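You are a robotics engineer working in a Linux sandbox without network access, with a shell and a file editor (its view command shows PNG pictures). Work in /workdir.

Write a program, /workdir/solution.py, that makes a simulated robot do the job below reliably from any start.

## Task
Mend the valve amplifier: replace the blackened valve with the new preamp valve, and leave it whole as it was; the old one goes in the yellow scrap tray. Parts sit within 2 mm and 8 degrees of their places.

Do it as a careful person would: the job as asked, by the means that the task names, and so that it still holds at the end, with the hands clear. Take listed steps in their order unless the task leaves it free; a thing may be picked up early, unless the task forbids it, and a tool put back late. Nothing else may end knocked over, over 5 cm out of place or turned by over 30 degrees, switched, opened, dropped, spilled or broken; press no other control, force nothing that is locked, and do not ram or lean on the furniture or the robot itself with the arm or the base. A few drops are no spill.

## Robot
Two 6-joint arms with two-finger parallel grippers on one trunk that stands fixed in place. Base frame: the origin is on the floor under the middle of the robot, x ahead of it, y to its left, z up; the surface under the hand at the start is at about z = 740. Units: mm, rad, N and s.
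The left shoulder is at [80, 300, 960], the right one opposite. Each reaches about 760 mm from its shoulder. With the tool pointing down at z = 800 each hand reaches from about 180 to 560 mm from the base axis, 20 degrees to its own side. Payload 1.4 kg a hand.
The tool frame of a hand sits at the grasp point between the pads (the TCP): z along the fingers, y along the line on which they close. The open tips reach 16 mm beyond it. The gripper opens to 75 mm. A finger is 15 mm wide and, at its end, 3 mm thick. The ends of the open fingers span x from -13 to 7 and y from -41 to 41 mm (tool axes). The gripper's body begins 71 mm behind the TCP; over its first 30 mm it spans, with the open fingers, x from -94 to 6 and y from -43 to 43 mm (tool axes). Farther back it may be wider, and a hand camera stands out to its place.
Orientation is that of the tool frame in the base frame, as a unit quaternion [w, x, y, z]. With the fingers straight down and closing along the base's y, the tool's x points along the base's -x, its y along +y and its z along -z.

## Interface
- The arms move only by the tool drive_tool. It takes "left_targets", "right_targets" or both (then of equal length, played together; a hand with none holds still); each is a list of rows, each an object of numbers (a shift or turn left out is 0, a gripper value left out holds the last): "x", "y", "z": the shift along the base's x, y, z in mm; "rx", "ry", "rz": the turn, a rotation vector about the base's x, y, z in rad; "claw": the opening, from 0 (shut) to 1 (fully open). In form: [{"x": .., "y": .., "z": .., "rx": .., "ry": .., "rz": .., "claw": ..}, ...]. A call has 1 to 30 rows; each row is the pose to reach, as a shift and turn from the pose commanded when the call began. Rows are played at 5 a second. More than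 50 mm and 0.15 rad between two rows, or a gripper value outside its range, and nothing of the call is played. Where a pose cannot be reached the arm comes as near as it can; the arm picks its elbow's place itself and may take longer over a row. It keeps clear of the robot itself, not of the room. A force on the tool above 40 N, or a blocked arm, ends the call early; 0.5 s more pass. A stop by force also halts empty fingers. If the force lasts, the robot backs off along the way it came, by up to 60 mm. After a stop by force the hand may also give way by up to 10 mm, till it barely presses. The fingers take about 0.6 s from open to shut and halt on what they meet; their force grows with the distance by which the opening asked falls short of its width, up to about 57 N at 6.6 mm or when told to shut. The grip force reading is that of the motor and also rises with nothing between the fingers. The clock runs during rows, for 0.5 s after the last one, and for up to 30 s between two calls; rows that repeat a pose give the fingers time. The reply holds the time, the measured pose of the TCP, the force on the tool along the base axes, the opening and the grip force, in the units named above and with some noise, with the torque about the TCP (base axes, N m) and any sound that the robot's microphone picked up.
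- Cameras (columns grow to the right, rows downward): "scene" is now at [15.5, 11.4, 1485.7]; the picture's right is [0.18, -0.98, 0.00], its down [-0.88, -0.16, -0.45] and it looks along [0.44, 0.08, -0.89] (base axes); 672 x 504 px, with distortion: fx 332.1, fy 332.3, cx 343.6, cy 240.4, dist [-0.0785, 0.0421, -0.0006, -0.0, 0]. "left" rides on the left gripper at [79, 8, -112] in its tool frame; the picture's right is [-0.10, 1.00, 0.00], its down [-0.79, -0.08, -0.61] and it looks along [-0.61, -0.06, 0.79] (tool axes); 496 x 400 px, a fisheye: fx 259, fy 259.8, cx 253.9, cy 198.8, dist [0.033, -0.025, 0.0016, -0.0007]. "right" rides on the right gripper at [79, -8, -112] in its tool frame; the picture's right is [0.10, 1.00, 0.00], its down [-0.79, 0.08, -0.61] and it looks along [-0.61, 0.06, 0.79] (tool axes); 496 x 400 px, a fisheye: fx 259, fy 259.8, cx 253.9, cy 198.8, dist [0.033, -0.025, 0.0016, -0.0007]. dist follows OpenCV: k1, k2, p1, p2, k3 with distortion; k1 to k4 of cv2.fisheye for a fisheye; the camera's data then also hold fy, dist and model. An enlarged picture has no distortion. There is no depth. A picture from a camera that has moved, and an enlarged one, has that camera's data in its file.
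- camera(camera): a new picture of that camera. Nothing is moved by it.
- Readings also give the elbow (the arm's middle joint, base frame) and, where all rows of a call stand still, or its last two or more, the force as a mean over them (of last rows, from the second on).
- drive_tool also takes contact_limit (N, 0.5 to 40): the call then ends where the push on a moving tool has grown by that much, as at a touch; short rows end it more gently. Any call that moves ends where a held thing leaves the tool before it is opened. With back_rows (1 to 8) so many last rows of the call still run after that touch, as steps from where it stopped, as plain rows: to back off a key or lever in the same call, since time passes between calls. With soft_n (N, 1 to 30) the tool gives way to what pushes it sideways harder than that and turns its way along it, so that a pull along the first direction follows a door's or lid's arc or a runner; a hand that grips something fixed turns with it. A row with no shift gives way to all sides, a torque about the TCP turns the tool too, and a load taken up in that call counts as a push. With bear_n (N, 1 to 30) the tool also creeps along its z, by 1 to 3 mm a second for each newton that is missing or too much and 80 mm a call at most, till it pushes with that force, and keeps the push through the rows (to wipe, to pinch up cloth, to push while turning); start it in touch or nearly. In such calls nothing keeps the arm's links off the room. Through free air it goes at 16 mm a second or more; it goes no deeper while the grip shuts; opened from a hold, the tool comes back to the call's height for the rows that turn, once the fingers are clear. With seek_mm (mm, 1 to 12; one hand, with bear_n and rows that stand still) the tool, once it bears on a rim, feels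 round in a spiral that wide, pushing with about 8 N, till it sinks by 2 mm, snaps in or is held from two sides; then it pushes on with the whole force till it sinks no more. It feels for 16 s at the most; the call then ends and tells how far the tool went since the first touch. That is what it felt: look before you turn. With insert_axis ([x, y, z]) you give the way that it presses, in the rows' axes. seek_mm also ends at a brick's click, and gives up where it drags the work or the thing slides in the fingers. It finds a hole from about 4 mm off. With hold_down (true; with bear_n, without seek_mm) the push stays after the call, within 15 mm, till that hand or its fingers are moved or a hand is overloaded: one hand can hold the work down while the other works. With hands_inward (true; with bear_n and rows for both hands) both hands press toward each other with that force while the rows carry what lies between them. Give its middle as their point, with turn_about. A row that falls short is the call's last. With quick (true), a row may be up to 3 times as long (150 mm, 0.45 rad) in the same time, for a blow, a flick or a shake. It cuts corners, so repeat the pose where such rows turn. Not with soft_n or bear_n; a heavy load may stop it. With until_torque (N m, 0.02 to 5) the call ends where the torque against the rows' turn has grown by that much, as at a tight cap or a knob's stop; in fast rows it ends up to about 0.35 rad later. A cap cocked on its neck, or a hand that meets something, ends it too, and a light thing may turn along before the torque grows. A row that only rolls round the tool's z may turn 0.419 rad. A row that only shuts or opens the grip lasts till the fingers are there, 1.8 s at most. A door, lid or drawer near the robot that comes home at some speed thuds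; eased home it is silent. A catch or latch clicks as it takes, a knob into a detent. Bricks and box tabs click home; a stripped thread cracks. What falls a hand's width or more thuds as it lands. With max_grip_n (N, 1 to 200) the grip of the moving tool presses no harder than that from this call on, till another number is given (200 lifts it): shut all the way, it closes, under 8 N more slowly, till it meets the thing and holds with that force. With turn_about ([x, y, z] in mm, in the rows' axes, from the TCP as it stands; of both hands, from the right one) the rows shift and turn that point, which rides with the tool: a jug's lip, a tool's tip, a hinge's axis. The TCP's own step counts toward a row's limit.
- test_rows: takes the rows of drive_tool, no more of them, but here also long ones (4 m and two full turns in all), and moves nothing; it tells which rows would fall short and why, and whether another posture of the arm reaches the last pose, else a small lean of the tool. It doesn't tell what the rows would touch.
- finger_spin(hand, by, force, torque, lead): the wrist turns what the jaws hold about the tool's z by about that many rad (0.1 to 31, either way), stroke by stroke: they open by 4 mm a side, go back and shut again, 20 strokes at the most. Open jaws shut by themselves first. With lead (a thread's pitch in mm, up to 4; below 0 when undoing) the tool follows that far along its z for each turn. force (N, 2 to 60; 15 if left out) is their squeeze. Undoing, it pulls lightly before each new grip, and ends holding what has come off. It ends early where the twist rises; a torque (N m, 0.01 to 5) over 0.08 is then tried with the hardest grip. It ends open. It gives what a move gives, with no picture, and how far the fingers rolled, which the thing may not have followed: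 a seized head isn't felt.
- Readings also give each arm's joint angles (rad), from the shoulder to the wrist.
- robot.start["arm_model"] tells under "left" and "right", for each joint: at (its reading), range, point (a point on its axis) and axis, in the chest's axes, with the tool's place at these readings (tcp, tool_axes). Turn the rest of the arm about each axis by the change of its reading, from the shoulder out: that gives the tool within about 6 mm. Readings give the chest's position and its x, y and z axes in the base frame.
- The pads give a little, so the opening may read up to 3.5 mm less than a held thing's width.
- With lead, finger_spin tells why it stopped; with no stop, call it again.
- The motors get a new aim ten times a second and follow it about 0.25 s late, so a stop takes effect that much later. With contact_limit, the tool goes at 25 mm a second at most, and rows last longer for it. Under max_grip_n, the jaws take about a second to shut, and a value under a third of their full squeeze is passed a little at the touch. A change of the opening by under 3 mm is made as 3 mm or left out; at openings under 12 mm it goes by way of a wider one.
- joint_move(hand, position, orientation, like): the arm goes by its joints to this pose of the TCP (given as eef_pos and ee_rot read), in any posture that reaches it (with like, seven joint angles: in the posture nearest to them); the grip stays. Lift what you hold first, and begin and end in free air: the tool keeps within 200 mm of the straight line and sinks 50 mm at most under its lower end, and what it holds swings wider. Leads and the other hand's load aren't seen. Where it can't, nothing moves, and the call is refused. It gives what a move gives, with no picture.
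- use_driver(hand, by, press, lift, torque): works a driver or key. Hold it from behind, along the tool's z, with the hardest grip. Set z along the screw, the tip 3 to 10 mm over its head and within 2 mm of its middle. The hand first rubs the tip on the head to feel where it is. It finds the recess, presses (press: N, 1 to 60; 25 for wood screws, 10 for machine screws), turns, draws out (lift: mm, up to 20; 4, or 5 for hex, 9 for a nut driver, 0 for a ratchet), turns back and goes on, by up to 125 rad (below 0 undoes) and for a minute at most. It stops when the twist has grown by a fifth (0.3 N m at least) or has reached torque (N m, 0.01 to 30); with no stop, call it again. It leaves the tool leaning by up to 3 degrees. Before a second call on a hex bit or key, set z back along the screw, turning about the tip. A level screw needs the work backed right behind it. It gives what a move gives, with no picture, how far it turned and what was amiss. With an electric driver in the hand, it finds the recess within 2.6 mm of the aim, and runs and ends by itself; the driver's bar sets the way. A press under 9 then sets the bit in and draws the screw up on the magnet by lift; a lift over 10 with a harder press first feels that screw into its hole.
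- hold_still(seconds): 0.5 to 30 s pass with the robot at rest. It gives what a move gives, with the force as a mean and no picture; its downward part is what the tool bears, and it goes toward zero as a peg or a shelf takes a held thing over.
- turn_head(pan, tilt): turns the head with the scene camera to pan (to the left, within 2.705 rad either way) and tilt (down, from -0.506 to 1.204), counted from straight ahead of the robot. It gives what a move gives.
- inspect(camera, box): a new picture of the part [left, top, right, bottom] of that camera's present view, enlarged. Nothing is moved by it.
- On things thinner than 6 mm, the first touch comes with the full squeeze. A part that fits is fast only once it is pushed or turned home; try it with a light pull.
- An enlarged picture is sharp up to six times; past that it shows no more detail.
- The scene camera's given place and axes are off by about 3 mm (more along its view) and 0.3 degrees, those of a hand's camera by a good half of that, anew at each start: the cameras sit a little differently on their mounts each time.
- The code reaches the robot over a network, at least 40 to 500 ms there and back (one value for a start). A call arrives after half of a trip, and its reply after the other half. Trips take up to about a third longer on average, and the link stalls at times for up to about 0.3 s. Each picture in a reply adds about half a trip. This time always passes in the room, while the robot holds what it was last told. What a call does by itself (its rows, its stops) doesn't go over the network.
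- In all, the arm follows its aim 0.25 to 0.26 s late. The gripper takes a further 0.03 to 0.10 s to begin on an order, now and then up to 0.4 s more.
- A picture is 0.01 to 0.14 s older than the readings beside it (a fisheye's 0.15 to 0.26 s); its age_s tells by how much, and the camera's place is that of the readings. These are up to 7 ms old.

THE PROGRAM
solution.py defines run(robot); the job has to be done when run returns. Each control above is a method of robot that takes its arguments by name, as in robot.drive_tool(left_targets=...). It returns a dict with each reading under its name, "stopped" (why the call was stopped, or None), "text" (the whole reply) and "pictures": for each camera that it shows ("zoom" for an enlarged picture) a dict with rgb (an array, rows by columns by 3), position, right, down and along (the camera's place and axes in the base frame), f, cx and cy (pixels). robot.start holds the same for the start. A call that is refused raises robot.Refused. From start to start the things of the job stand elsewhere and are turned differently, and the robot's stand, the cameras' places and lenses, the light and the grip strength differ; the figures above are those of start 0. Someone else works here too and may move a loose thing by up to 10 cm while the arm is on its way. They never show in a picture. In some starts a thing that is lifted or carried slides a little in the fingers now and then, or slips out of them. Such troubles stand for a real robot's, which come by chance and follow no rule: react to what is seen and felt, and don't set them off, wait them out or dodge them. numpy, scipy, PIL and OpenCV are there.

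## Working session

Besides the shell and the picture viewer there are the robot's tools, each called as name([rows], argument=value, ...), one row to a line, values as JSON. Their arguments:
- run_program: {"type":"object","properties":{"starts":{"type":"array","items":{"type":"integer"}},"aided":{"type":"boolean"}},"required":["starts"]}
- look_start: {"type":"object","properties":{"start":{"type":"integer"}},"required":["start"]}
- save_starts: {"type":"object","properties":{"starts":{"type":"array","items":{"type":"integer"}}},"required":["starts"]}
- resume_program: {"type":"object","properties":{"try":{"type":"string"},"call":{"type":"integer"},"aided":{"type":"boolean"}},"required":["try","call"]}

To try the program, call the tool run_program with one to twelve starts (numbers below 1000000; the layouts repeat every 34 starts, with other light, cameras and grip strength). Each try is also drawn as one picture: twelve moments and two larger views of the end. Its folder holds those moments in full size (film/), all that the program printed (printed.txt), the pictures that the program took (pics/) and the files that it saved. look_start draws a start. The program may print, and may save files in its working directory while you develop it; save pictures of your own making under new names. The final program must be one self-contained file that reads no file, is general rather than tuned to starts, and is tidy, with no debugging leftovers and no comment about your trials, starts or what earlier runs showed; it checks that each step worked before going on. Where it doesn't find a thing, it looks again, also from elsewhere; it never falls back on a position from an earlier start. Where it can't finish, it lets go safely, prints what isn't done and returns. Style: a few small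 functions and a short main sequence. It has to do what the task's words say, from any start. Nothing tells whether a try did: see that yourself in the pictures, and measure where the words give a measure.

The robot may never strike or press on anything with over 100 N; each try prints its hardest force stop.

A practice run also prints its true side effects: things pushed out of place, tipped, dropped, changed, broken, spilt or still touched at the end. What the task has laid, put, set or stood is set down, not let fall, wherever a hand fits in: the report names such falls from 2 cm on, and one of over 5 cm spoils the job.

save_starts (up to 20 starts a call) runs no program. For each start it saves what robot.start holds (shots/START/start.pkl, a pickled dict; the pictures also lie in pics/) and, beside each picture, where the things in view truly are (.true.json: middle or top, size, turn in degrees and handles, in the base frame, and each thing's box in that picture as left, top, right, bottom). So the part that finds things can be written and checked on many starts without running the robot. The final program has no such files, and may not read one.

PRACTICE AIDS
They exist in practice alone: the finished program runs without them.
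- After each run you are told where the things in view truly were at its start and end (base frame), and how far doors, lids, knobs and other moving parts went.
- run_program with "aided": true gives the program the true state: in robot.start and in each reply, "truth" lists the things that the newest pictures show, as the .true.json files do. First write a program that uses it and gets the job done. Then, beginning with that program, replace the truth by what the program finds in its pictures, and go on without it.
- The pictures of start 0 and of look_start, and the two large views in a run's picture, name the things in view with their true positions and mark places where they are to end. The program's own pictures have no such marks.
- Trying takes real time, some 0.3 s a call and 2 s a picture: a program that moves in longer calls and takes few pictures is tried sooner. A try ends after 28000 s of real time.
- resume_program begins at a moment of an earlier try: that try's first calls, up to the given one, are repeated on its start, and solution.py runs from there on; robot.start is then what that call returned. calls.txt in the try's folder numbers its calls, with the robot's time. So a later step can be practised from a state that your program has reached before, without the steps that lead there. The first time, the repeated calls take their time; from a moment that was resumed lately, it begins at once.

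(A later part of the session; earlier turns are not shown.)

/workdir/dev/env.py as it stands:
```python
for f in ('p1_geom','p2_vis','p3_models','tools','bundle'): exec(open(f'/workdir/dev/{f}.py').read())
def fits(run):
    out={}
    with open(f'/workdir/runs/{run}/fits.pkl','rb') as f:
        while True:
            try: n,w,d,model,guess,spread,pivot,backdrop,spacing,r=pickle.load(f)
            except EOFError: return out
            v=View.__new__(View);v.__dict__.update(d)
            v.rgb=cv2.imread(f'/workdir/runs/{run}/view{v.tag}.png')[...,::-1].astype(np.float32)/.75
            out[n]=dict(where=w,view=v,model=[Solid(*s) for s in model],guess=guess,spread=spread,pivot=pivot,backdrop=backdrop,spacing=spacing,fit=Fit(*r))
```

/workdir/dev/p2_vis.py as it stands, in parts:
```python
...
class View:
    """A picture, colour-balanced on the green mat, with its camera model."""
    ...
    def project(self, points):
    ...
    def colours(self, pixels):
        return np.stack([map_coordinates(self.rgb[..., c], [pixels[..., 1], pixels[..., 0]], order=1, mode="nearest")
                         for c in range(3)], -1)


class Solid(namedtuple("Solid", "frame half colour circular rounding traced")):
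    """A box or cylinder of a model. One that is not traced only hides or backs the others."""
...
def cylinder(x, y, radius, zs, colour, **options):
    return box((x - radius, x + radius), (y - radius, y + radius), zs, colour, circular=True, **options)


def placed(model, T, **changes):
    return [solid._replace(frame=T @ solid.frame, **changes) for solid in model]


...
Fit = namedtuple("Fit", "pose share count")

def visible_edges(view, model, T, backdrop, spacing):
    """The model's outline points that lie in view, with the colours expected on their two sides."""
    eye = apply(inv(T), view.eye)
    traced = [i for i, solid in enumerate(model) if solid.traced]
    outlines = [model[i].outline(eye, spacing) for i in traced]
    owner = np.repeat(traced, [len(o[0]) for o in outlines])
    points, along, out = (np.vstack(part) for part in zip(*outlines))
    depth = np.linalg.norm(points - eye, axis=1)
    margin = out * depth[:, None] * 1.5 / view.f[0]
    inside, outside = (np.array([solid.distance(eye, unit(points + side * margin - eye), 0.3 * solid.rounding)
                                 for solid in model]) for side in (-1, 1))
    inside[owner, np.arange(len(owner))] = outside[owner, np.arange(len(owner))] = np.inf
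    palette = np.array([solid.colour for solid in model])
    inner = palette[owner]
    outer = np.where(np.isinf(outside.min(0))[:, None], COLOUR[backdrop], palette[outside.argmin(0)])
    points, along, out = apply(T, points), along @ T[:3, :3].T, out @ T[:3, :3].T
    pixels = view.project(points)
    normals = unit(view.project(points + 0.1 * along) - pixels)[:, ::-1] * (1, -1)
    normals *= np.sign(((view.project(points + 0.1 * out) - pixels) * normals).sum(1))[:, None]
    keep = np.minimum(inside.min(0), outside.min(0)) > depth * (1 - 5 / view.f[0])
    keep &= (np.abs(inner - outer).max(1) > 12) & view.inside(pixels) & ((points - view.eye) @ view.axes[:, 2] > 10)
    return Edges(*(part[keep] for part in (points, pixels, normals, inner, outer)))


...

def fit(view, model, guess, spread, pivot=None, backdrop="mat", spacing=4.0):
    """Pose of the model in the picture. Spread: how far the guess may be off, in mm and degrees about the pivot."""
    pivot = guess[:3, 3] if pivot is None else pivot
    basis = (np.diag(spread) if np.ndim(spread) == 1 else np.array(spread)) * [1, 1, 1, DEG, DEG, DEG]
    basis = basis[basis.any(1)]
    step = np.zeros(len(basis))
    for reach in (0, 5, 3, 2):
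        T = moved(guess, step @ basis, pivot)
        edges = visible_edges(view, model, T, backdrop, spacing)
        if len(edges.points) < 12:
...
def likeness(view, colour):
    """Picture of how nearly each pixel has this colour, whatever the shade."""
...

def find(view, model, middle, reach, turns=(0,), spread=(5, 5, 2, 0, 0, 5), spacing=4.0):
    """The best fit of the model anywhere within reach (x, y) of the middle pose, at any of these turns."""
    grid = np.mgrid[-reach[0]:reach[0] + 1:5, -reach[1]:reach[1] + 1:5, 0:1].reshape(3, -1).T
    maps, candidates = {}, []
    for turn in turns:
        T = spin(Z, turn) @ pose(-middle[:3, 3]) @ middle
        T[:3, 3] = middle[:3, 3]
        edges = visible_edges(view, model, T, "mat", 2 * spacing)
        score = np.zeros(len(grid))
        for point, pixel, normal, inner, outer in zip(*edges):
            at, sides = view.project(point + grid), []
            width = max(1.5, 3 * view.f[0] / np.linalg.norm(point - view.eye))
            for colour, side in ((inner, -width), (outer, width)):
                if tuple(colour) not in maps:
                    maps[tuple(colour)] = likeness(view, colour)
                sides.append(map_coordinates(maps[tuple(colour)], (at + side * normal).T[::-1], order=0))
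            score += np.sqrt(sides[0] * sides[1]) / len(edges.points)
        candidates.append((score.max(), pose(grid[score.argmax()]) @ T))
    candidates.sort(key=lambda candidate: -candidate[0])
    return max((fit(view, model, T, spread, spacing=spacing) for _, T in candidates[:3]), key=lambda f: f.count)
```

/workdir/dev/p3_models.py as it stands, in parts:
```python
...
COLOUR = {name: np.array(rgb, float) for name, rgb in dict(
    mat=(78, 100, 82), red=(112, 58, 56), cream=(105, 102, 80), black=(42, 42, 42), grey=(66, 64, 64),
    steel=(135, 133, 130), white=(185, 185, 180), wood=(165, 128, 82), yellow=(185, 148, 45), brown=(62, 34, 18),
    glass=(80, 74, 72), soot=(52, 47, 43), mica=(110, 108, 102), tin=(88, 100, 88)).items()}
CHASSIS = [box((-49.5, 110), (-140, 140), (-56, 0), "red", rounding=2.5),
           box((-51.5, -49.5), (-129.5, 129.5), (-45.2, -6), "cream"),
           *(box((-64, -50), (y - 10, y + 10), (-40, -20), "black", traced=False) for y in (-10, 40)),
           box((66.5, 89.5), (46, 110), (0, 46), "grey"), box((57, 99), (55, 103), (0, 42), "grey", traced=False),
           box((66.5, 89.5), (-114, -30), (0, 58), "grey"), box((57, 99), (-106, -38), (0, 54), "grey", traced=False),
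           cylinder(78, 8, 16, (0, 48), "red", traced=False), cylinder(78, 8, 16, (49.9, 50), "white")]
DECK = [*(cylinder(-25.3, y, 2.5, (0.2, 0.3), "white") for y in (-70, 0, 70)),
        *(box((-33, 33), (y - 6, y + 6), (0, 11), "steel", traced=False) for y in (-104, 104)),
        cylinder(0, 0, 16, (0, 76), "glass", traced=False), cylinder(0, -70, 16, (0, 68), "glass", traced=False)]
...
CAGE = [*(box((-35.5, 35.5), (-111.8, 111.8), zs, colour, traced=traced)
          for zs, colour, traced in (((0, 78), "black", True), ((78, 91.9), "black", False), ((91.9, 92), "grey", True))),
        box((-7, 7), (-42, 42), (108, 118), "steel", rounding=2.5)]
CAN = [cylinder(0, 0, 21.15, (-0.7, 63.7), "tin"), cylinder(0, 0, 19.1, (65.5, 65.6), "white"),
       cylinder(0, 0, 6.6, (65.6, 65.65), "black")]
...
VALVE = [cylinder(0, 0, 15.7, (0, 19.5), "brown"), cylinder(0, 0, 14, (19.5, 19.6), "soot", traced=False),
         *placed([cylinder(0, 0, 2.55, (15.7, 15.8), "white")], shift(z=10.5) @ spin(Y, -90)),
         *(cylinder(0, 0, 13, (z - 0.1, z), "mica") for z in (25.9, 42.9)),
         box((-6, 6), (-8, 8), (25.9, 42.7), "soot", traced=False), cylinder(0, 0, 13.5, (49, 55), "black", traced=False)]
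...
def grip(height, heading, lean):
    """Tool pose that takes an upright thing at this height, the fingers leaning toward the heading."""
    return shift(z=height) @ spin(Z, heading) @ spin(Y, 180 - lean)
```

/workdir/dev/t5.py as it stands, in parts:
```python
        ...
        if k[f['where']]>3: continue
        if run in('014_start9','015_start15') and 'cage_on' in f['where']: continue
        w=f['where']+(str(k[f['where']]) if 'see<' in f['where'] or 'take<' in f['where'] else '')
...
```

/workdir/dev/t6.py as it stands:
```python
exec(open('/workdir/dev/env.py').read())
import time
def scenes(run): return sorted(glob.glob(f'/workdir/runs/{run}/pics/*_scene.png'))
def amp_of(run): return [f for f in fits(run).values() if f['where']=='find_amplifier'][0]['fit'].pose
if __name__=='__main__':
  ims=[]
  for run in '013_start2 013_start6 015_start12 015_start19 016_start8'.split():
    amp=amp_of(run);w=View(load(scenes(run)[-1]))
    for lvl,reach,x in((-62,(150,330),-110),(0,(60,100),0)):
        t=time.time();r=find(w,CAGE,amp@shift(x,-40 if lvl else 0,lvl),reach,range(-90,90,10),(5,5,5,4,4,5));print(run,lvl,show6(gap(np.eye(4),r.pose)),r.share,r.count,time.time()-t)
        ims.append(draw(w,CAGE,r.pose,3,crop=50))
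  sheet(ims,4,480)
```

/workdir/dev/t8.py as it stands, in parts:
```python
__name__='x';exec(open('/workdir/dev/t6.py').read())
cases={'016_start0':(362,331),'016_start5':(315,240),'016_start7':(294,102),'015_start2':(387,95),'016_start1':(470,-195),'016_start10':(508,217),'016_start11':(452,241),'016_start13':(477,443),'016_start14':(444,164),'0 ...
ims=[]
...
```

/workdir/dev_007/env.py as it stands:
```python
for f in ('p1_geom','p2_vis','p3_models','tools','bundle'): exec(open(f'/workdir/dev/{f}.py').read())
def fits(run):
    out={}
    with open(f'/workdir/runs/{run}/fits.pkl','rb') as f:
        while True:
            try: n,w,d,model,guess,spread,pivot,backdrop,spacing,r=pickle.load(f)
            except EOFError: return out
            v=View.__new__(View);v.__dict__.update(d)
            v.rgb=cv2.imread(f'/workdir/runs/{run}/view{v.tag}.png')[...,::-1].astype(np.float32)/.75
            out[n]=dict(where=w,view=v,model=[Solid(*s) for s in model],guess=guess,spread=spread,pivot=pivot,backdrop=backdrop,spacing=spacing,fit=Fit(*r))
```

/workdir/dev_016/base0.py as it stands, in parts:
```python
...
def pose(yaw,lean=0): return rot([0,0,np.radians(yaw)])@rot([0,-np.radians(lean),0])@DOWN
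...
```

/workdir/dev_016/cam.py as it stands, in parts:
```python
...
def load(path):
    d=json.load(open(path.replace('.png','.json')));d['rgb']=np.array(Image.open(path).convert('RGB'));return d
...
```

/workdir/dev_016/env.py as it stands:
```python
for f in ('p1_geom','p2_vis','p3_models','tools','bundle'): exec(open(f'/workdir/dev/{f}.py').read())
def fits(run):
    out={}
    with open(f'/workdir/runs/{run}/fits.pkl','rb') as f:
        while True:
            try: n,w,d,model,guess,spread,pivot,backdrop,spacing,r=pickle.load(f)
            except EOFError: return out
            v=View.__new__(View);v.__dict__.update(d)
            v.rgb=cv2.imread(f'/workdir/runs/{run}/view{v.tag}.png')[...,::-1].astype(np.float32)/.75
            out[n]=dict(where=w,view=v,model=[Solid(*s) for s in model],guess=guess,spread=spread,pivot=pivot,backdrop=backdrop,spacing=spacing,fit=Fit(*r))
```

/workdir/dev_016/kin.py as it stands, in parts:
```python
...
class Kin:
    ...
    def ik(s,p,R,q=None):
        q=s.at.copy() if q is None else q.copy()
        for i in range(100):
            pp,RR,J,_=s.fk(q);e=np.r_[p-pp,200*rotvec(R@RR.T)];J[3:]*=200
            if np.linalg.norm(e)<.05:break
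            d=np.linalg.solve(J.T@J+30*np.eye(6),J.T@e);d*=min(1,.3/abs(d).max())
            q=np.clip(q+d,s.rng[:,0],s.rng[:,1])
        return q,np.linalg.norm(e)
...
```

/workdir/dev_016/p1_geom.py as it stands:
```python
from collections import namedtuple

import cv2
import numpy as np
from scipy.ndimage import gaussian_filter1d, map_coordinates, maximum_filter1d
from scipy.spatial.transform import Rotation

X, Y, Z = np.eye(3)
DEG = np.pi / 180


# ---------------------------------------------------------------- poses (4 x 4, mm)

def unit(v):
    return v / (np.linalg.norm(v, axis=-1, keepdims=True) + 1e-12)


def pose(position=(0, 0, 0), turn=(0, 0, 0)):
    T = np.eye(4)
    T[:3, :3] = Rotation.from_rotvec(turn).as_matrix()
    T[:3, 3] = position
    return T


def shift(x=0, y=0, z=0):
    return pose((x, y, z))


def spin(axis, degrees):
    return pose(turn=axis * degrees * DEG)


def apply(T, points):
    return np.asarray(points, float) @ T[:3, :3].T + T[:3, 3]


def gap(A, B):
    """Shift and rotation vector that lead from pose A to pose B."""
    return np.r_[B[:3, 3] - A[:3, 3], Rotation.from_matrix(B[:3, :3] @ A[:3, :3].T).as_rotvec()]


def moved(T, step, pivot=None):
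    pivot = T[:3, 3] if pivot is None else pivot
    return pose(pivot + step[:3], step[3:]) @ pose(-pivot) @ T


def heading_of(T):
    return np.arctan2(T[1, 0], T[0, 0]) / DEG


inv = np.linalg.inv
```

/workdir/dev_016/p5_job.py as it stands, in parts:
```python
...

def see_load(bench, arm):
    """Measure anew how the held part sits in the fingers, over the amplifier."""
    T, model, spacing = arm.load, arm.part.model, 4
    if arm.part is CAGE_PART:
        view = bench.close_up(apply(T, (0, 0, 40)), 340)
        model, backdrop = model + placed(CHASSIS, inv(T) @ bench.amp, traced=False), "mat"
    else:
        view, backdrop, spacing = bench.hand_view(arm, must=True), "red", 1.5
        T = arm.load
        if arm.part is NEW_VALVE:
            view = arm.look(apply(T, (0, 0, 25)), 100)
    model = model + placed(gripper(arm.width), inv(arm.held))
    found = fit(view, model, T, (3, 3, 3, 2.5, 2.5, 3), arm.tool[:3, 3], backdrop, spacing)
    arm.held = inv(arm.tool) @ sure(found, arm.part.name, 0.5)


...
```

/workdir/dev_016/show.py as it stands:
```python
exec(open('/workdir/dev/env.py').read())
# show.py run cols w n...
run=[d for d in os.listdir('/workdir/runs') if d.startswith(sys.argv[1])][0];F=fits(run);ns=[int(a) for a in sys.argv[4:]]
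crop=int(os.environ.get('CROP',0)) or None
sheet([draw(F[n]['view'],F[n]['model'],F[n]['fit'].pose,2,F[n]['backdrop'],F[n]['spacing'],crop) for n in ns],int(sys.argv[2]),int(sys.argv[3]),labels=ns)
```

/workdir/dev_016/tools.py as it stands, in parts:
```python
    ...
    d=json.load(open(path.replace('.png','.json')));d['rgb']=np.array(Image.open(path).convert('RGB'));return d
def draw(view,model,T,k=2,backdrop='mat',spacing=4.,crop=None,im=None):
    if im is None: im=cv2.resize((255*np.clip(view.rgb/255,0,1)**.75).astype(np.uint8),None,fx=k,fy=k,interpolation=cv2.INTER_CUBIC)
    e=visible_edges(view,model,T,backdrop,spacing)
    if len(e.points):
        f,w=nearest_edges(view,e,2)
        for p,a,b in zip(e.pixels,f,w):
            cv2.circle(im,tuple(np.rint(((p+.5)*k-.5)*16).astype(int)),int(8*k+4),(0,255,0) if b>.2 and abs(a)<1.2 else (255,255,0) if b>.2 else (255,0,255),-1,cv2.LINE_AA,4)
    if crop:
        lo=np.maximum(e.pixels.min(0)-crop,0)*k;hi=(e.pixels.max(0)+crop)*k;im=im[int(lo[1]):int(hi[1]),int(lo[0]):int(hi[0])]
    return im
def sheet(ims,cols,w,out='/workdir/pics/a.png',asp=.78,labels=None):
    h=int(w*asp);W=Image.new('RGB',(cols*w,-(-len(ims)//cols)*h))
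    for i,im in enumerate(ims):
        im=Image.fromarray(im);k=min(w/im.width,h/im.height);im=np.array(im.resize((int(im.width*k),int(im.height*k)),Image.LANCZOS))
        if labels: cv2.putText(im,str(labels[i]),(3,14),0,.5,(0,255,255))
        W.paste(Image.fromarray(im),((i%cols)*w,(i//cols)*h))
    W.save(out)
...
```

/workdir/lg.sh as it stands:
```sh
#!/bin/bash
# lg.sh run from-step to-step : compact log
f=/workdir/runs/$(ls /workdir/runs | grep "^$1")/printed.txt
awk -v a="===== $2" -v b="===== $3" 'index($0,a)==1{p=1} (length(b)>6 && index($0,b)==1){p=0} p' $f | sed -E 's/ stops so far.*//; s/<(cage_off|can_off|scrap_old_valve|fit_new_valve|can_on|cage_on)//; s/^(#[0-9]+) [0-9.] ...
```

View /workdir/pics/a.png

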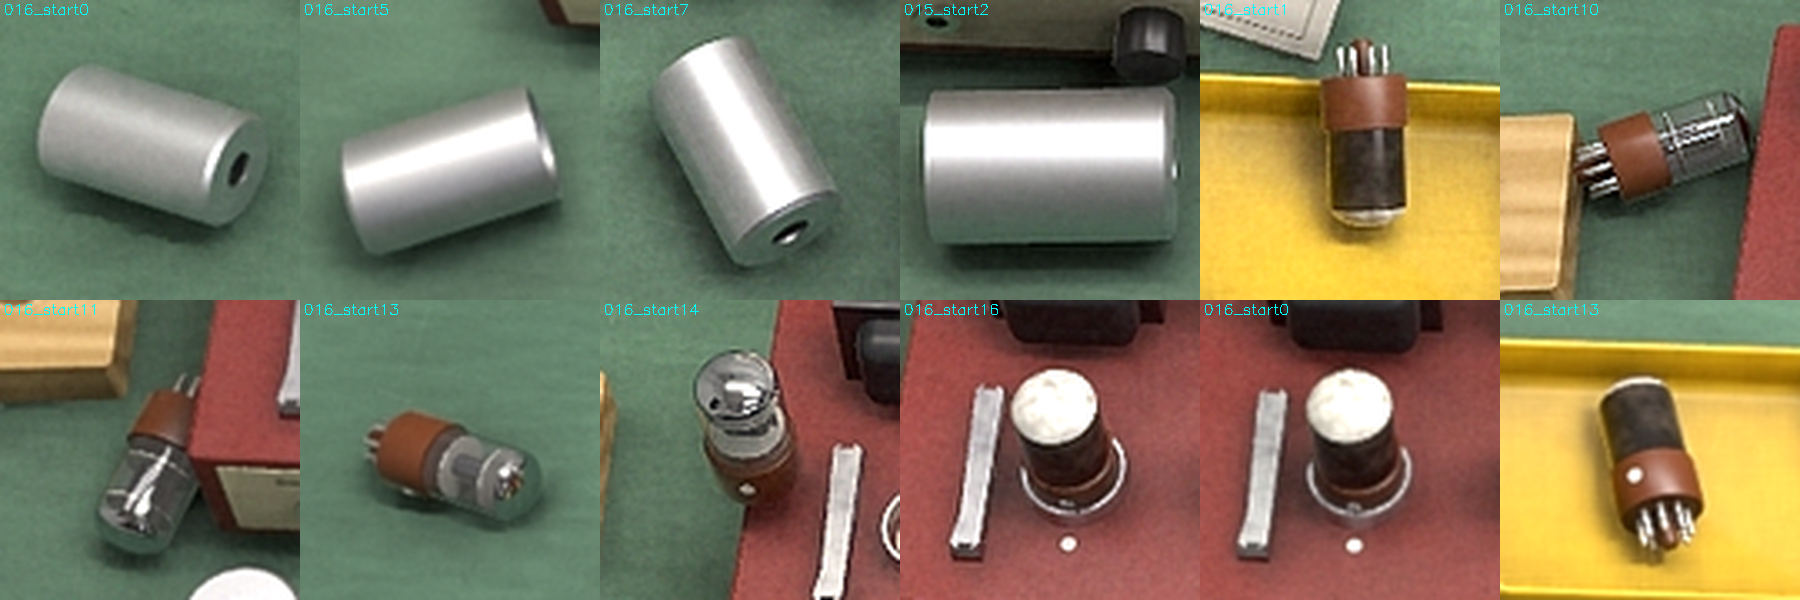

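```bash
cd /workdir && cat > dev/t9.py <<'E'
__name__='x';exec(open('/workdir/dev/t6.py').read())
from scipy.ndimage import gaussian_filter,label
COLOUR['rust']=np.array([110,65,46.])
LCAN=[cylinder(0,0,21.15,(-0.7,65.6),'steel',rounding=1),CAN[2]]
LV=[cylinder(0,0,15.7,(0,19.5),'rust'),cylinder(0,0,13.8,(19.5,50),'soot',rounding=2)]
OLD=[*LV,cylinder(0,0,12.5,(50,54),'white',rounding=2)]
def changes(amp,a,b):
    grid=apply(amp@shift(z=-62),np.mgrid[260:-260:-3,500:-450:-3,18:19][...,0].transpose(1,2,0))
    d=np.subtract(*(np.log(gaussian_filter(v.colours(v.project(grid)),(1,1,0))+12) for v in(a,b)))
    m=np.linalg.norm(d-0.7*d.mean(-1,keepdims=True),axis=-1)>.1
    m=cv2.morphologyEx(m.astype(np.uint8),cv2.MORPH_OPEN,np.ones((4,4)))
    l,n=label(m)
    return [grid[l==i].mean(0) for i in range(1,n+1) if 60<(l==i).sum()<900]
cases={'016_start0':(LCAN,CAN),'016_start5':(LCAN,CAN),'016_start7':(LCAN,CAN),'015_start2':(LCAN,CAN),'016_start1':(OLD,OLD),'016_start10':(LV,VALVE),'016_start11':(LV,VALVE),'016_start13':(LV,VALVE),'016_start14':(LV,VALVE),'016_start16':(OLD,OLD)}
ims=[];lab=[]
for run,(ly,up) in cases.items():
    amp=amp_of(run);s=scenes(run);a,b=View(load(s[-2])),View(load(s[-1]))
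    z=View(load(sorted(glob.glob(f'/workdir/runs/{run}/pics/*_zoom.png'))[-1]),b.gain)
    R=ly[0].half[0];H=33 if ly is LCAN else 26
    res=[];t0=time.time()
    spots=changes(amp,a,b)
    if run=='016_start7':spots=[np.array([300,95,760.])]
    if run=='015_start2':spots=[np.array([380,95,760.])]
    if run=='016_start16':spots=[np.array([377,150,826.])]
    for sp in spots:
      for lvl in(amp[2,3]-62,amp[2,3]):
        for m,h,turns in((ly,R,[spin(Z,t)@spin(Y,90) for t in range(0,360,30)]),(up,H+(0 if ly is LCAN else 8),[np.eye(4)])):
            c=z.eye+(sp-z.eye)*(lvl+h-z.eye[2])/(sp[2]-z.eye[2])
            q=apply(inv(amp),c);on=-60<q[0]<110 and abs(q[1])<150
            if on!=(lvl>780): continue
            for T in turns:
                g=pose(c)@T@shift(z=-H)
                r=fit(z,m+placed(CHASSIS,inv(g)@amp,traced=False),g,(7,7,2,0,0,10 if m is ly else 0),c,spacing=2)
                res.append((r.count*r.share,r,m))
    res.sort(key=lambda r:-r[0]);print(run,np.round(spots),'%.1fs'%(time.time()-t0))
    for sc,r,m in res[:4]: print('    %.0f %.2f %d'%(sc,r.share,r.count),apply(r.pose,(0,0,H)),'axis',r.pose[:3,2])
    ims.append(draw(z,res[0][2],res[0][1].pose,4,spacing=2,crop=20));lab.append(run)
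sheet(ims,5,360,asp=1,labels=lab)
E
python3 dev/t9.py
```

```text
016_start0 [[382. 512. 759.]
 [358. 333. 759.]] 0.4s
    149 0.98 152 [365.83 331.26 759.44] axis [-0.25 -0.97  0.  ]
    149 0.98 152 [365.86 331.24 759.47] axis [-0.25 -0.97  0.  ]
    128 0.98 131 [366.12 332.32 759.47] axis [0.25 0.97 0.  ]
    127 0.98 130 [366.1  332.31 759.5 ] axis [0.25 0.97 0.  ]
016_start5 [[384. 555. 762.]
 [298. 236. 762.]] 0.4s
    84 0.74 114 [307.82 238.11 763.4 ] axis [-0.39  0.92  0.  ]
    83 0.73 114 [307.89 238.1  763.32] axis [-0.38  0.92  0.  ]
    69 0.66 105 [308.26 236.87 763.55] axis [ 0.38 -0.92  0.  ]
    68 0.66 104 [308.28 236.77 763.62] axis [ 0.37 -0.93  0.  ]
016_start7 [[300.  95. 760.]] 0.4s
    76 0.66 116 [292.84 104.31 764.36] axis [-0.83 -0.55  0.  ]
    75 0.65 116 [292.81 104.33 764.4 ] axis [-0.83 -0.56  0.  ]
    59 0.61 97 [293.53 104.74 764.88] axis [0.83 0.56 0.  ]
    55 0.59 94 [293.47 104.75 765.01] axis [0.82 0.57 0.  ]
015_start2 [[380.  95. 760.]] 0.4s
    74 0.68 108 [385.34  94.78 754.59] axis [ 0.07 -1.    0.  ]
    74 0.68 108 [385.26  95.88 754.6 ] axis [-0.07  1.    0.  ]
    61 0.63 97 [385.14  94.66 755.02] axis [ 0.07 -1.    0.  ]
    60 0.62 96 [385.04  95.74 755.07] axis [-0.07  1.    0.  ]
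016_start1 [[ 471. -200.  762.]
 [ 413.  165.  762.]] 0.7s
    36 0.49 74 [ 471.79 -201.    760.03] axis [-1.    0.07  0.  ]
    35 0.48 73 [ 471.81 -201.14  760.02] axis [-1.    0.09  0.  ]
    29 0.54 54 [359.32 152.54 820.66] axis [ 0.87 -0.49  0.  ]
    21 0.37 57 [ 489.31 -213.95  760.82] axis [0.38 0.93 0.  ]
016_start10 [[499. 208. 761.]
 [488. 296. 761.]] 0.6s
    68 0.81 84 [514.46 209.33 759.36] axis [ 0.47 -0.88  0.  ]
    65 0.72 90 [514.58 209.43 759.44] axis [ 0.46 -0.89  0.  ]
    28 0.43 65 [511.28 204.76 759.24] axis [ 0.2  -0.98  0.  ]
    13 0.32 40 [514.14 211.77 759.8 ] axis [-0.45  0.89  0.  ]
016_start11 [[538. 317. 756.]
 [437. 235. 756.]
 [387. 555. 756.]] 0.6s
    42 0.63 66 [448.08 240.   754.64] axis [-0.94  0.34  0.  ]
    16 0.37 44 [435.93 226.37 753.94] axis [-0.5   0.86  0.  ]
    13 0.36 35 [448.9  222.05 754.32] axis [-0.98  0.22  0.  ]
    12 0.34 34 [447.03 229.08 754.34] axis [-0.98 -0.21  0.  ]
016_start13 [[464. 441. 758.]
 [437. 329. 758.]
 [381. 572. 758.]] 0.7s
    39 0.55 71 [473.15 441.19 756.03] axis [-0.26 -0.97  0.  ]
    27 0.45 59 [468.55 442.18 756.14] axis [-0.52 -0.86  0.  ]
    16 0.35 46 [470.59 447.31 756.51] axis [0.54 0.84 0.  ]
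    15 0.34 43 [470.26 447.22 756.53] axis [0.57 0.82 0.  ]
016_start14 [[491. 178. 756.]
 [492. 292. 756.]] 0.7s
    81 0.88 92 [451.32 166.33 834.9 ] axis [0. 0. 1.]
    21 0.46 45 [463.05 161.73 816.33] axis [-0.44  0.9   0.  ]
    19 0.51 37 [452.58 161.16 815.66] axis [0.54 0.84 0.  ]
    15 0.42 37 [449.21 164.74 815.64] axis [0.86 0.51 0.  ]
016_start16 [[377. 150. 826.]] 0.3s
    22 0.48 47 [380.84 147.68 822.75] axis [0.95 0.31 0.  ]
    20 0.42 49 [373.18 144.17 841.3 ] axis [0. 0. 1.]
    20 0.45 45 [380.48 148.54 822.79] axis [0.98 0.22 0.  ]
    12 0.33 36 [378.81 133.56 822.46] axis [-0.49  0.87  0.  ]
```

View /workdir/pics/a.png

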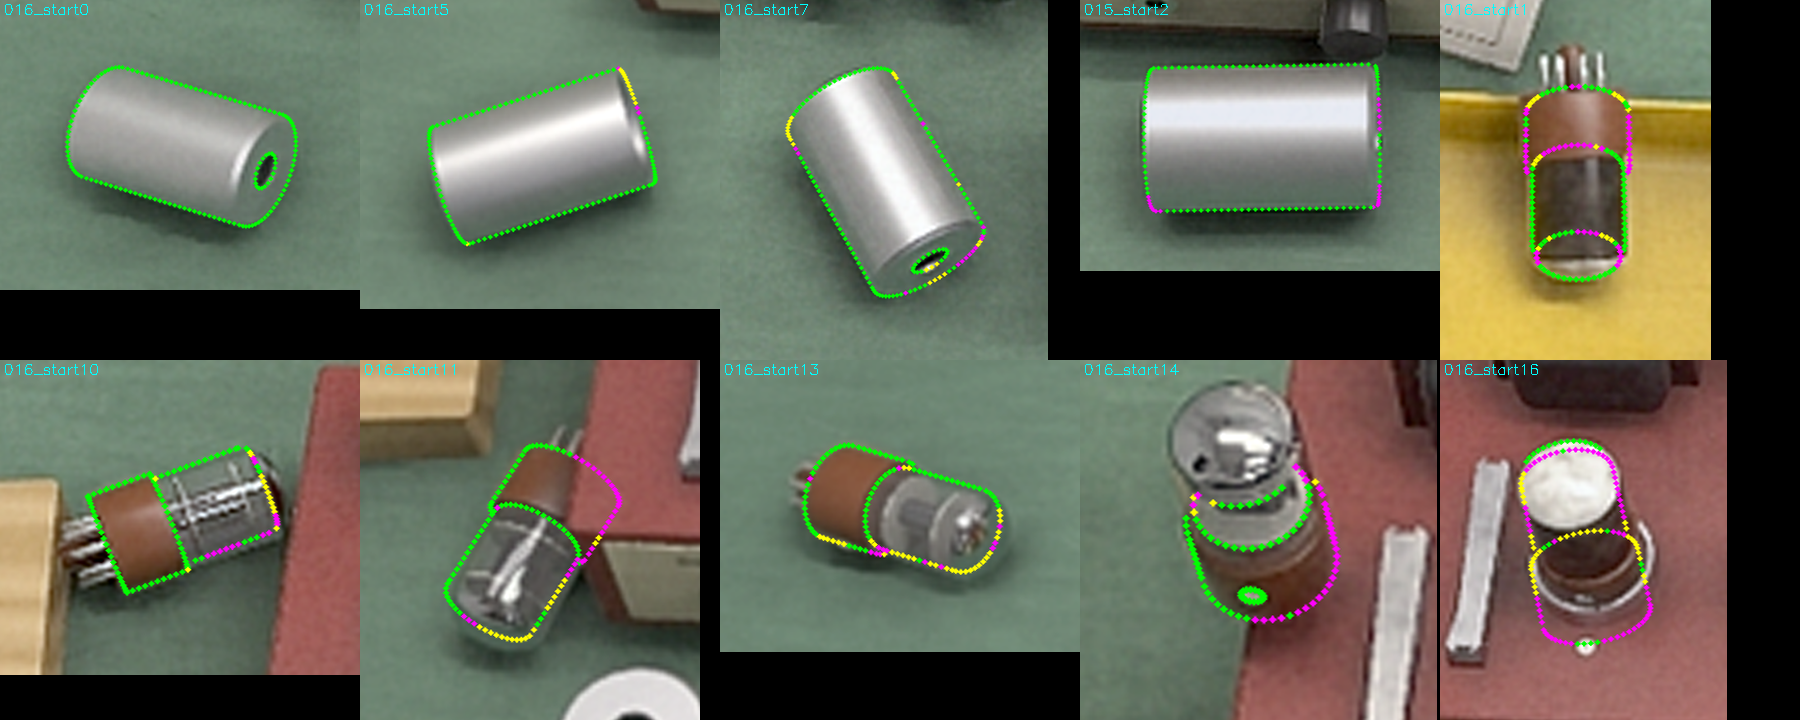

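```bash
cd /workdir && cat > dev/t10.py <<'E'
import sys;sys.path.insert(0,'dev')
import kin
exec(open('/workdir/dev/env.py').read())
st=pickle.load(open('shots/0/start.pkl','rb'));L=kin.Kin(st,'left');R=kin.Kin(st,'right')
def ok(K,T):
    q0=K.at.copy();q0[0]=np.arctan2(T[1,3]-K.pt[0][1],T[0,3]-60)
    q,e=K.ik(T[:3,3],T[:3,:3],q0)
    return min((q-K.rng[:,0]).min(),(K.rng[:,1]-q).min())/DEG if e<.5 else -1
if __name__=='__main__':
  print('straight down, margin deg: rows r, cols rel heading, at z=765 / 900')
  for r in (130,160,200,300,400,440,470,500,530):
    print(r,[ '%d/%d'%tuple(ok(L,shift(60+r,300)@grip(z,h,0)) for z in(765,900)) for h in(-110,-90,-45,0,45,90,110)])
  print('righting')
  for x in(260,290,320):
    for y in (270,420):
      rad=np.arctan2(y-300,x-60)/DEG
      for off in(-50,-65,-80):
        print(x,y,off,[ '%d/%d'%tuple(ok(L,shift(x,y)@grip(z,rad+off,l)) for z in(770,860)) for l in(-35,-10,20,45,55)],int(ok(L,shift(x,y)@grip(770,rad+off+180,0))))
  print('stand, lean 55')
  for x,y in((425,230),(425,400),(480,270),(530,230),(530,400)):
      rad=np.arctan2(y-300,x-60)/DEG
      print(x,y,[ '%d/%d'%tuple(ok(L,shift(x,y)@grip(z,rad+off,55)) for z in(800,880)) for off in(0,-30,-50,-65)])
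E
python3 dev/t10.py
```

```text
straight down, margin deg: rows r, cols rel heading, at z=765 / 900
130 ['6/20', '9/23', '15/26', '17/27', '15/26', '9/23', '6/20']
160 ['12/23', '15/26', '21/29', '24/29', '21/29', '15/26', '12/23']
200 ['20/20', '24/29', '31/30', '33/31', '31/30', '24/29', '20/20']
300 ['16/16', '36/30', '56/28', '56/28', '56/28', '36/30', '16/16']
400 ['14/14', '34/22', '43/18', '40/16', '42/18', '34/22', '14/14']
440 ['13/13', '33/16', '35/9', '32/6', '35/9', '33/16', '13/13']
470 ['13/13', '33/9', '27/-1', '22/-1', '27/-1', '33/9', '13/13']
500 ['12/5', '27/-1', '12/-1', '-1/-1', '12/-1', '27/-1', '12/5']
530 ['12/-1', '12/-1', '-1/-1', '-1/-1', '-1/-1', '12/-1', '12/-1']
righting
260 270 -50 ['36/19', '38/35', '18/29', '9/19', '8/17'] -1
260 270 -65 ['42/24', '35/37', '20/31', '18/27', '14/14'] 15
260 270 -80 ['44/30', '30/38', '23/33', '8/8', '-1/-1'] 23
260 420 -50 ['32/16', '46/34', '25/35', '14/23', '13/20'] -1
260 420 -65 ['39/22', '42/36', '27/37', '24/32', '22/22'] 13
260 420 -80 ['47/29', '37/39', '30/34', '12/12', '0/0'] 28
290 270 -50 ['32/16', '46/34', '25/35', '14/23', '12/20'] -1
290 270 -65 ['39/22', '42/36', '27/37', '24/32', '21/21'] 13
290 270 -80 ['48/29', '37/39', '30/34', '12/12', '-1/-1'] 28
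290 420 -50 ['28/13', '52/32', '31/41', '19/28', '17/24'] -1
290 420 -65 ['35/20', '49/35', '34/43', '29/35', '27/27'] 12
290 420 -80 ['45/28', '44/38', '35/35', '15/15', '3/3'] 27
320 270 -50 ['27/13', '52/32', '32/41', '20/28', '17/24'] -1
320 270 -65 ['35/19', '49/35', '34/43', '30/36', '27/27'] 12
320 270 -80 ['45/28', '44/38', '35/35', '15/15', '4/4'] 27
320 420 -50 ['23/10', '49/30', '38/46', '25/32', '22/28'] -1
320 420 -65 ['32/17', '52/33', '40/47', '35/38', '31/31'] 11
320 420 -80 ['42/26', '50/37', '35/35', '17/17', '7/7'] 26
stand, lean 55
425 230 ['22/27', '28/34', '39/39', '33/33']
425 400 ['23/28', '30/35', '39/39', '33/33']
480 270 ['34/38', '40/45', '40/40', '34/34']
530 230 ['47/51', '54/57', '41/41', '34/34']
530 400 ['49/53', '56/57', '41/41', '34/34']
```

```bash
cd /workdir && cat > dev/t11.py <<'E'
__name__='x';exec(open('/workdir/dev/t10.py').read())
print('min lean with 8 deg margin; rows r; cols z 767 830 860 940')
for r in (440,470,500,530,560,600,640):
    print(r,[next((l for l in range(0,70,3) if ok(R,shift(60+r,-300)@grip(z,10,l))>8),None) for z in(767,830,860,940)])
E
python3 dev/t11.py; ./lg.sh 014_start0 scrap_old_valve fit_new_valve | cut -c1-200 | tail -n 24
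```

```text
min lean with 8 deg margin; rows r; cols z 767 830 860 940
440 [0, 0, 0, 6]
470 [0, 0, 3, 12]
500 [3, 6, 9, 15]
530 [12, 12, 15, 21]
560 [18, 21, 21, 30]
600 [27, 30, 30, 36]
640 [36, 39, 42, 45]
 fit18 anchor<take<take_off [429.7 31.5 802.3 -0.2 -0.3 0.1] d [-0.9 1.8 -0.3 -0.2 -0.3 0. ] share 0.82 n 146
#76 r move<settle<take<take_off [431.4 99.4 848.4] cmd [-3.1 2.9 -26.7] short [-0.9 0.3 -0.8] F [-0.7 -0.4 2. ] w 44.1 0.1
#77 r set_opening<take<take_off [430.4 102.1 847.5] cmd [0. 0. 0.] short [1. -2.7 0.9] F [-1.8 -2. -0.2] w 27.7 28.0
 fit19 anchor<take<take_off [430.7 30.6 803.1 0. -0.4 0.1] d [0. 0.9 0.6 0. -0.4 0. ] share 0.74 n 134
#79 r move<lift<take_off [430.7 101.5 848.6] cmd [0. 0. 8.] short [0. -0.2 6.3] F [2.7 3. -8.2] w 27.7 27.8
#80 r move<lift<take_off [430.9 101.5 865.1] cmd [0. -0.2 14.3] short [-0.2 -0.2 -2.2] F [1. -0.9 -2.5] w 27.7 27.9 heard: pop
#81 r move<lift<take_off [430.4 100.9 875.8] cmd [-0.2 -0.2 11.8] short [0.3 0.4 1.1] F [0.2 -0.3 -2.1] w 27.7 27.8
#82 r move<lift<take_off [431.2 100.9 948.7] cmd [0.3 0.4 71.1] short [-0.5 0.4 -1.8] F [0.4 -1. -2.8] w 27.7 27.4
#83 r move [500.3 -247.4 943.9] cmd [68.3 -346.2 -7.9] short [-0.8 2.1 -3.1] F [-4.7 -0.3 -2. ] w 27.7 28.1
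#84 r move [499.6 -245.7 860.5] cmd [-0.8 2.1 -83.1] short [-0.1 0.4 0.3] F [-4.9 -0.4 -1. ] w 27.7 27.9
 truth blackened [484, -249, 847] -3 40
 fit20 anchor<see [435.7 31.8 791.1 -1.7 -0.7 -1.7] d [5. 2.1 -11.5 -1.7 -0.7 -1.8] share 0.96 n 109
 fit21 see [497. -247.2 745.5 0.6 1.2 3.9] d [-2.6 -1.9 4.6 0.6 1.3 0. ] share 0.94 n 128
#86 r move<settle [495. -245.6 809.3] cmd [-7. 0.3 -55.7] short [1.9 -1.6 -1.8] F [-0.4 0.3 1.1] w 27.7 27.9
#87 r set_opening [494.7 -245.1 807.8] cmd [0. 0. 0.] short [0.3 -0.5 1.5] F [2.6 0.3 -0.4] w 28.1 8.5
#88 r move [497.8 -247. 798.4] cmd [2.2 -2.1 -10.3] short [-0.9 -0.2 -0.9] F [-0.6 0.5 1.1] w 28.1 8.9
#89 r move [502.9 -245.2 789.4] cmd [7. 1.2 -8.9] short [1.9 -0.6 0.1] F [-4.3 -0.7 1.4] w 28.1 8.7
#90 r move [513.4 -244.5 780.7] cmd [8.8 0.6 -8.9] short [-1.7 -0.1 -0.2] F [-4.9 -0.4 2.2] w 28.1 7.7
#91 r move [516. -244.6 773. ] cmd [2.2 0.6 -8.2] short [-0.4 0.7 -0.5] F [-4.3 0. 2.4] w 27.7 7.0
 truth blackened [490, -245, 766] 0 71
#93 r set_opening<let_go [515.8 -244.5 772.8] cmd [0. 0. 0.] short [0.2 -0.1 0.2] F [-0.4 -0.4 1.5] w 44.1 0.0
#94 r move<let_go [516.6 -245.1 868.1] cmd [-0. 0. 100.] short [-0.8 0.6 4.7] F [0.7 0.3 -2.2] w 44.1 0.0
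#95 r move<rise<travel<park [517.9 -243.9 951.5] cmd [-0. 0. 81.9] short [-1.3 -1.2 -1.5] F [-3. -0.7 -2.1] w 44.1 0.0
#96 r move<travel<park [270. -422.8 949.8] cmd [-247.9 -176.1 -1.5] short [-0. 2.8 0.2] F [2.4 -1.3 0.4] w 44.1 0.1
```

```bash
cd /workdir && python3 - <<'E'
p='dev/p1_geom.py';s=open(p).read()
s=s.replace('''from collections import namedtuple
''','''from collections import namedtuple
from dataclasses import dataclass
''').replace("import gaussian_filter1d, map_coordinates,","import gaussian_filter, gaussian_filter1d, label, map_coordinates,")
s=s.replace('''def heading_of(T):
    return np.arctan2(T[1, 0], T[0, 0]) / DEG
''','''def apart(A, B):
    """How far two poses differ, in mm and degrees together."""
    return np.linalg.norm(gap(A, B) / [1, 1, 1, DEG, DEG, DEG])


def heading_of(vector):
    return np.arctan2(vector[1], vector[0]) / DEG
''')
open(p,'w').write(s)

p='dev/p2_vis.py';s=open(p).read()
s=s.replace('''def visible_edges(view, model, T, backdrop, spacing):
    """The model's outline points that lie in view, with the colours expected on their two sides."""
    eye = apply(inv(T), view.eye)
''','''def visible_edges(view, model, T, around, spacing):
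    """The model's outline points that lie in view, with the colours expected on their two sides."""
    eye, model = apply(inv(T), view.eye), model + placed(around, inv(T), traced=False)
''').replace("COLOUR[backdrop], palette",'COLOUR["mat"], palette')
s=s.replace('''def fit(view, model, guess, spread, pivot=None, backdrop="mat", spacing=4.0):
    """Pose of the model in the picture. Spread: how far the guess may be off, in mm and degrees about the pivot."""''',
'''def fit(view, model, guess, spread, around=(), pivot=None, spacing=4.0):
    """Pose of the model in the picture, among the solids around it.

    Spread: how far the guess may be off, in mm and degrees about the pivot. The share of the outline that
    lies on edges is given for the direction in which it is least.
    """''').replace("visible_edges(view, model, T, backdrop, spacing)","visible_edges(view, model, T, around, spacing)")
a=s.index("def find(")
s=s[:a]+'''def best(fits):
    return max(fits, key=lambda found: found.share * found.count, default=Fit(None, 0.0, 0))


def find(view, model, middle, reach, turns, spread=(5, 5, 2, 0, 0, 5), around=(), spacing=4.0):
    """The best fit of the model anywhere within reach (mm) of the middle pose, at any of these turns."""
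    grid = np.mgrid[-reach:reach + 1:5, -reach:reach + 1:5, 0:1].reshape(3, -1).T
    maps = {colour: likeness(view, np.array(colour))
            for colour in {tuple(solid.colour) for solid in model} | {tuple(COLOUR["mat"])}}
    fits = []
    for turn in turns:
        T = moved(middle, np.r_[0, 0, 0, 0, 0, turn * DEG])
        score = np.zeros(len(grid))
        for point, _, normal, inner, outer in zip(*visible_edges(view, model, T, (), 2 * spacing)):
            at, width = view.project(point + grid), max(1.5, 3 * view.f[0] / np.linalg.norm(point - view.eye))
            score += np.sqrt(np.prod([map_coordinates(maps[tuple(colour)], (at + side * normal).T[::-1], order=0)
                                      for colour, side in ((inner, -width), (outer, width))], 0))
        fits.append(fit(view, model, pose(grid[score.argmax()]) @ T, spread, around, spacing=spacing))
    return best(fits)
'''
open(p,'w').write(s)

p='dev/tools.py';s=open(p).read()
s=s.replace("backdrop='mat'","around=()").replace("T,backdrop,spacing","T,around,spacing")
open(p,'w').write(s)
p='dev/env.py';s=open(p).read()
s=s.replace("n,w,d,model,guess,spread,pivot,backdrop,spacing,r=","n,w,d,model,guess,spread,pivot,around,spacing,r=")
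s=s.replace("backdrop=backdrop","around=[] if isinstance(around,str) else [Solid(*s) for s in around]")
open(p,'w').write(s)
p='dev/show.py';s=open(p).read().replace("'backdrop'","'around'");open(p,'w').write(s)
E
cat > dev/t12.py <<'E'
exec(open('/workdir/dev/env.py').read())
import collections
def amp_of(F): return [f for f in F.values() if f['where']=='find_amplifier'][0]['fit'].pose
def swap(model):
    out=[]
    for s in model:
        if np.allclose(s.half,(35.5,111.8,46)): out+=placed(CAGE,s.frame@shift(z=-46),**({} if s.traced else dict(traced=False)))
        elif np.allclose(s.half,(7,42,5)): pass
        else: out.append(s)
    return out
if __name__=='__main__':
  runs=[r for r in sorted(os.listdir('/workdir/runs')) if r[:3] in('014','015')]
  res=collections.defaultdict(list)
  for run in runs:
    k=collections.Counter();F=fits(run);amp=amp_of(F)
    for n,f in F.items():
        if 'find' in f['where'] or (run in('014_start9','015_start15') and 'cage_on' in f['where']): continue
        k[f['where']]+=1
        if k[f['where']]>3: continue
        w=f['where']+(str(k[f['where']]) if 'take<' in f['where'] else '')
        around=[]
        if w.startswith('see_load') and 'cage' not in w: around=placed(CHASSIS+DECK,amp)
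        r=fit(f['view'],swap(f['model']),f['guess'],f['spread'],around,f['pivot'],f['spacing'])
        res[w].append((r.share,r.count,apart(r.pose,f['fit'].pose)))
  for w,l in res.items():
    l=np.array(l);print('%-45s'%w,len(l),np.percentile(l[:,0],[0,10,50]),np.percentile(l[:,1],[0,50]),np.percentile(l[:,2],[50,100]))
E
python3 dev/t12.py
```

```text
anchor<cage_off                               24 [0.66 0.69 0.72] [176. 191.] [0.84 1.37]
anchor<take<take_off<cage_off1                24 [0.58 0.69 0.71] [ 94.  114.5] [0.39 1.19]
anchor<take<take_off<cage_off2                24 [0.67 0.72 0.77] [122.  139.5] [0.14 3.77]
anchor<take<take_off<cage_off3                24 [0.65 0.67 0.71] [111.  122.5] [0.22 1.29]
anchor<take<take_off<can_off1                 22 [0.72 0.76 0.82] [312. 355.] [0.01 0.04]
anchor<take<take_off<can_off2                 22 [0.69 0.71 0.8 ] [319. 346.] [0.01 0.06]
anchor<take<take_off<can_off3                 22 [0.55 0.64 0.71] [293.  324.5] [0.02 0.14]
anchor<can_off                                24 [0.56 0.58 0.65] [177. 187.] [0.06 0.26]
anchor<scrap_old_valve                        24 [0.62 0.69 0.78] [180.  220.5] [0.02 0.07]
anchor<take<take_off<scrap_old_valve1         20 [0.38 0.4  0.61] [68. 90.] [ 0.13 13.06]
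anchor<take<take_off<scrap_old_valve2         20 [0.44 0.64 0.72] [ 71.  135.5] [0.06 2.52]
anchor<take<take_off<scrap_old_valve3         20 [0.63 0.66 0.72] [131.  141.5] [0.04 0.18]
anchor<see<scrap_old_valve                    20 [0.72 0.75 0.88] [ 70. 115.] [0.09 0.2 ]
see<scrap_old_valve                           20 [0.78 0.83 0.89] [116. 125.] [0.05 0.23]
anchor<see<take<fit_new_valve1                19 [0.54 0.62 0.7 ] [ 71. 172.] [0.08 0.38]
see<take<fit_new_valve1                       19 [0.82 0.83 0.87] [147. 155.] [0.03 0.13]
anchor<see<take<fit_new_valve2                19 [0.41 0.48 0.6 ] [ 61. 137.] [0.08 0.37]
see<take<fit_new_valve2                       19 [0.76 0.8  0.83] [151. 160.] [0.03 0.09]
anchor<see<take<fit_new_valve3                19 [0.52 0.55 0.59] [ 64. 118.] [0.08 0.42]
see<take<fit_new_valve3                       19 [0.64 0.64 0.68] [122. 131.] [0.04 0.24]
anchor<see_load<fit_new_valve                 19 [0.67 0.71 0.81] [262. 283.] [0.02 0.36]
see_load<fit_new_valve                        19 [0.45 0.49 0.55] [ 90. 104.] [0.51 2.12]
anchor<see_load<seat<fit_new_valve            21 [0.64 0.72 0.81] [259. 288.] [0.02 0.07]
see_load<seat<fit_new_valve                   21 [0.51 0.55 0.6 ] [ 96. 105.] [0.12 0.97]
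anchor<see<take<can_on1                       19 [0.65 0.66 0.76] [224. 253.] [0.03 0.12]
see<take<can_on1                              19 [0.96 0.96 0.96] [57. 58.] [0.02 0.03]
anchor<see<take<can_on2                       19 [0.64 0.65 0.71] [187. 212.] [0.05 3.23]
see<take<can_on2                              19 [0.87 0.95 0.96] [54. 58.] [0.03 0.03]
anchor<see<take<can_on3                       19 [0.45 0.49 0.65] [118. 166.] [0.1  0.36]
see<take<can_on3                              19 [0.61 0.67 0.87] [56. 61.] [0.02 0.05]
anchor<see_load<can_on                        19 [0.78 0.81 0.84] [223. 248.] [0.03 0.07]
see_load<can_on                               19 [0.5  0.51 0.55] [133. 146.] [0.05 0.15]
anchor<see_load<seat<can_on                   22 [0.71 0.76 0.84] [235. 255.] [0.02 0.06]
see_load<seat<can_on                          22 [0.49 0.53 0.56] [124. 153.] [0.05 0.13]
anchor<see<take<cage_on1                      17 [0.   0.01 0.12] [ 0. 28.] [0.02 0.16]
see<take<cage_on1                             17 [0.79 0.81 0.82] [152. 164.] [0.74 7.73]
anchor<see<take<cage_on2                      17 [0.12 0.53 0.8 ] [20. 28.] [0.09 0.21]
see<take<cage_on2                             17 [0.78 0.8  0.82] [166. 173.] [ 0.32 10.52]
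anchor<see<take<cage_on3                      17 [0.   0.6  0.86] [ 9. 41.] [ 0.14 10.36]
see<take<cage_on3                             17 [0.11 0.13 0.17] [72. 91.] [ 5.37 11.27]
see_load<cage_on                              35 [0.51 0.66 0.75] [145. 179.] [ 0.34 17.69]
see_load<seat<cage_on                         16 [0.79 0.85 0.89] [182.  189.5] [0.43 0.72]
cage_on                                       16 [0.89 0.89 0.93] [229. 236.] [0.36 0.93]
```

```bash
cd /workdir && cat > dev/t13.py <<'E'
__name__='x';exec(open('/workdir/dev/t12.py').read())
runs=[r for r in sorted(os.listdir('/workdir/runs')) if r[:3] in('014','015')]
res=collections.defaultdict(list)
for run in runs:
    k=collections.Counter();F=fits(run);amp=amp_of(F)
    for n,f in F.items():
        k[f['where']]+=1
        w=f['where']+(str(k[f['where']]) if 'take<' in f['where'] else '')
        if w not in('anchor<take<take_off<scrap_old_valve1','see_load<fit_new_valve','see_load<can_on','see_load<cage_on') or (run in('014_start9','015_start15') and 'cage_on' in f['where']): continue
        around=placed(CHASSIS+DECK,amp) if w.startswith('see_load') and 'cage' not in w else []
        r=fit(f['view'],swap(f['model']),f['guess'],f['spread'],around,f['pivot'],f['spacing'])
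        res[w].append((r.share,f'{run} {n} {r.share:.2f} {apart(r.pose,f["fit"].pose):.1f}',draw(f['view'],swap(f['model']),r.pose,3,around,f['spacing'],crop=40)))
ims=[]
for w,l in res.items():
    l.sort(key=lambda r:r[0]);ims+=l[:2]
sheet([i[2] for i in ims],4,480,labels=[i[1] for i in ims],asp=.9)
E
python3 dev/t13.py
```

```text
(no output)
```

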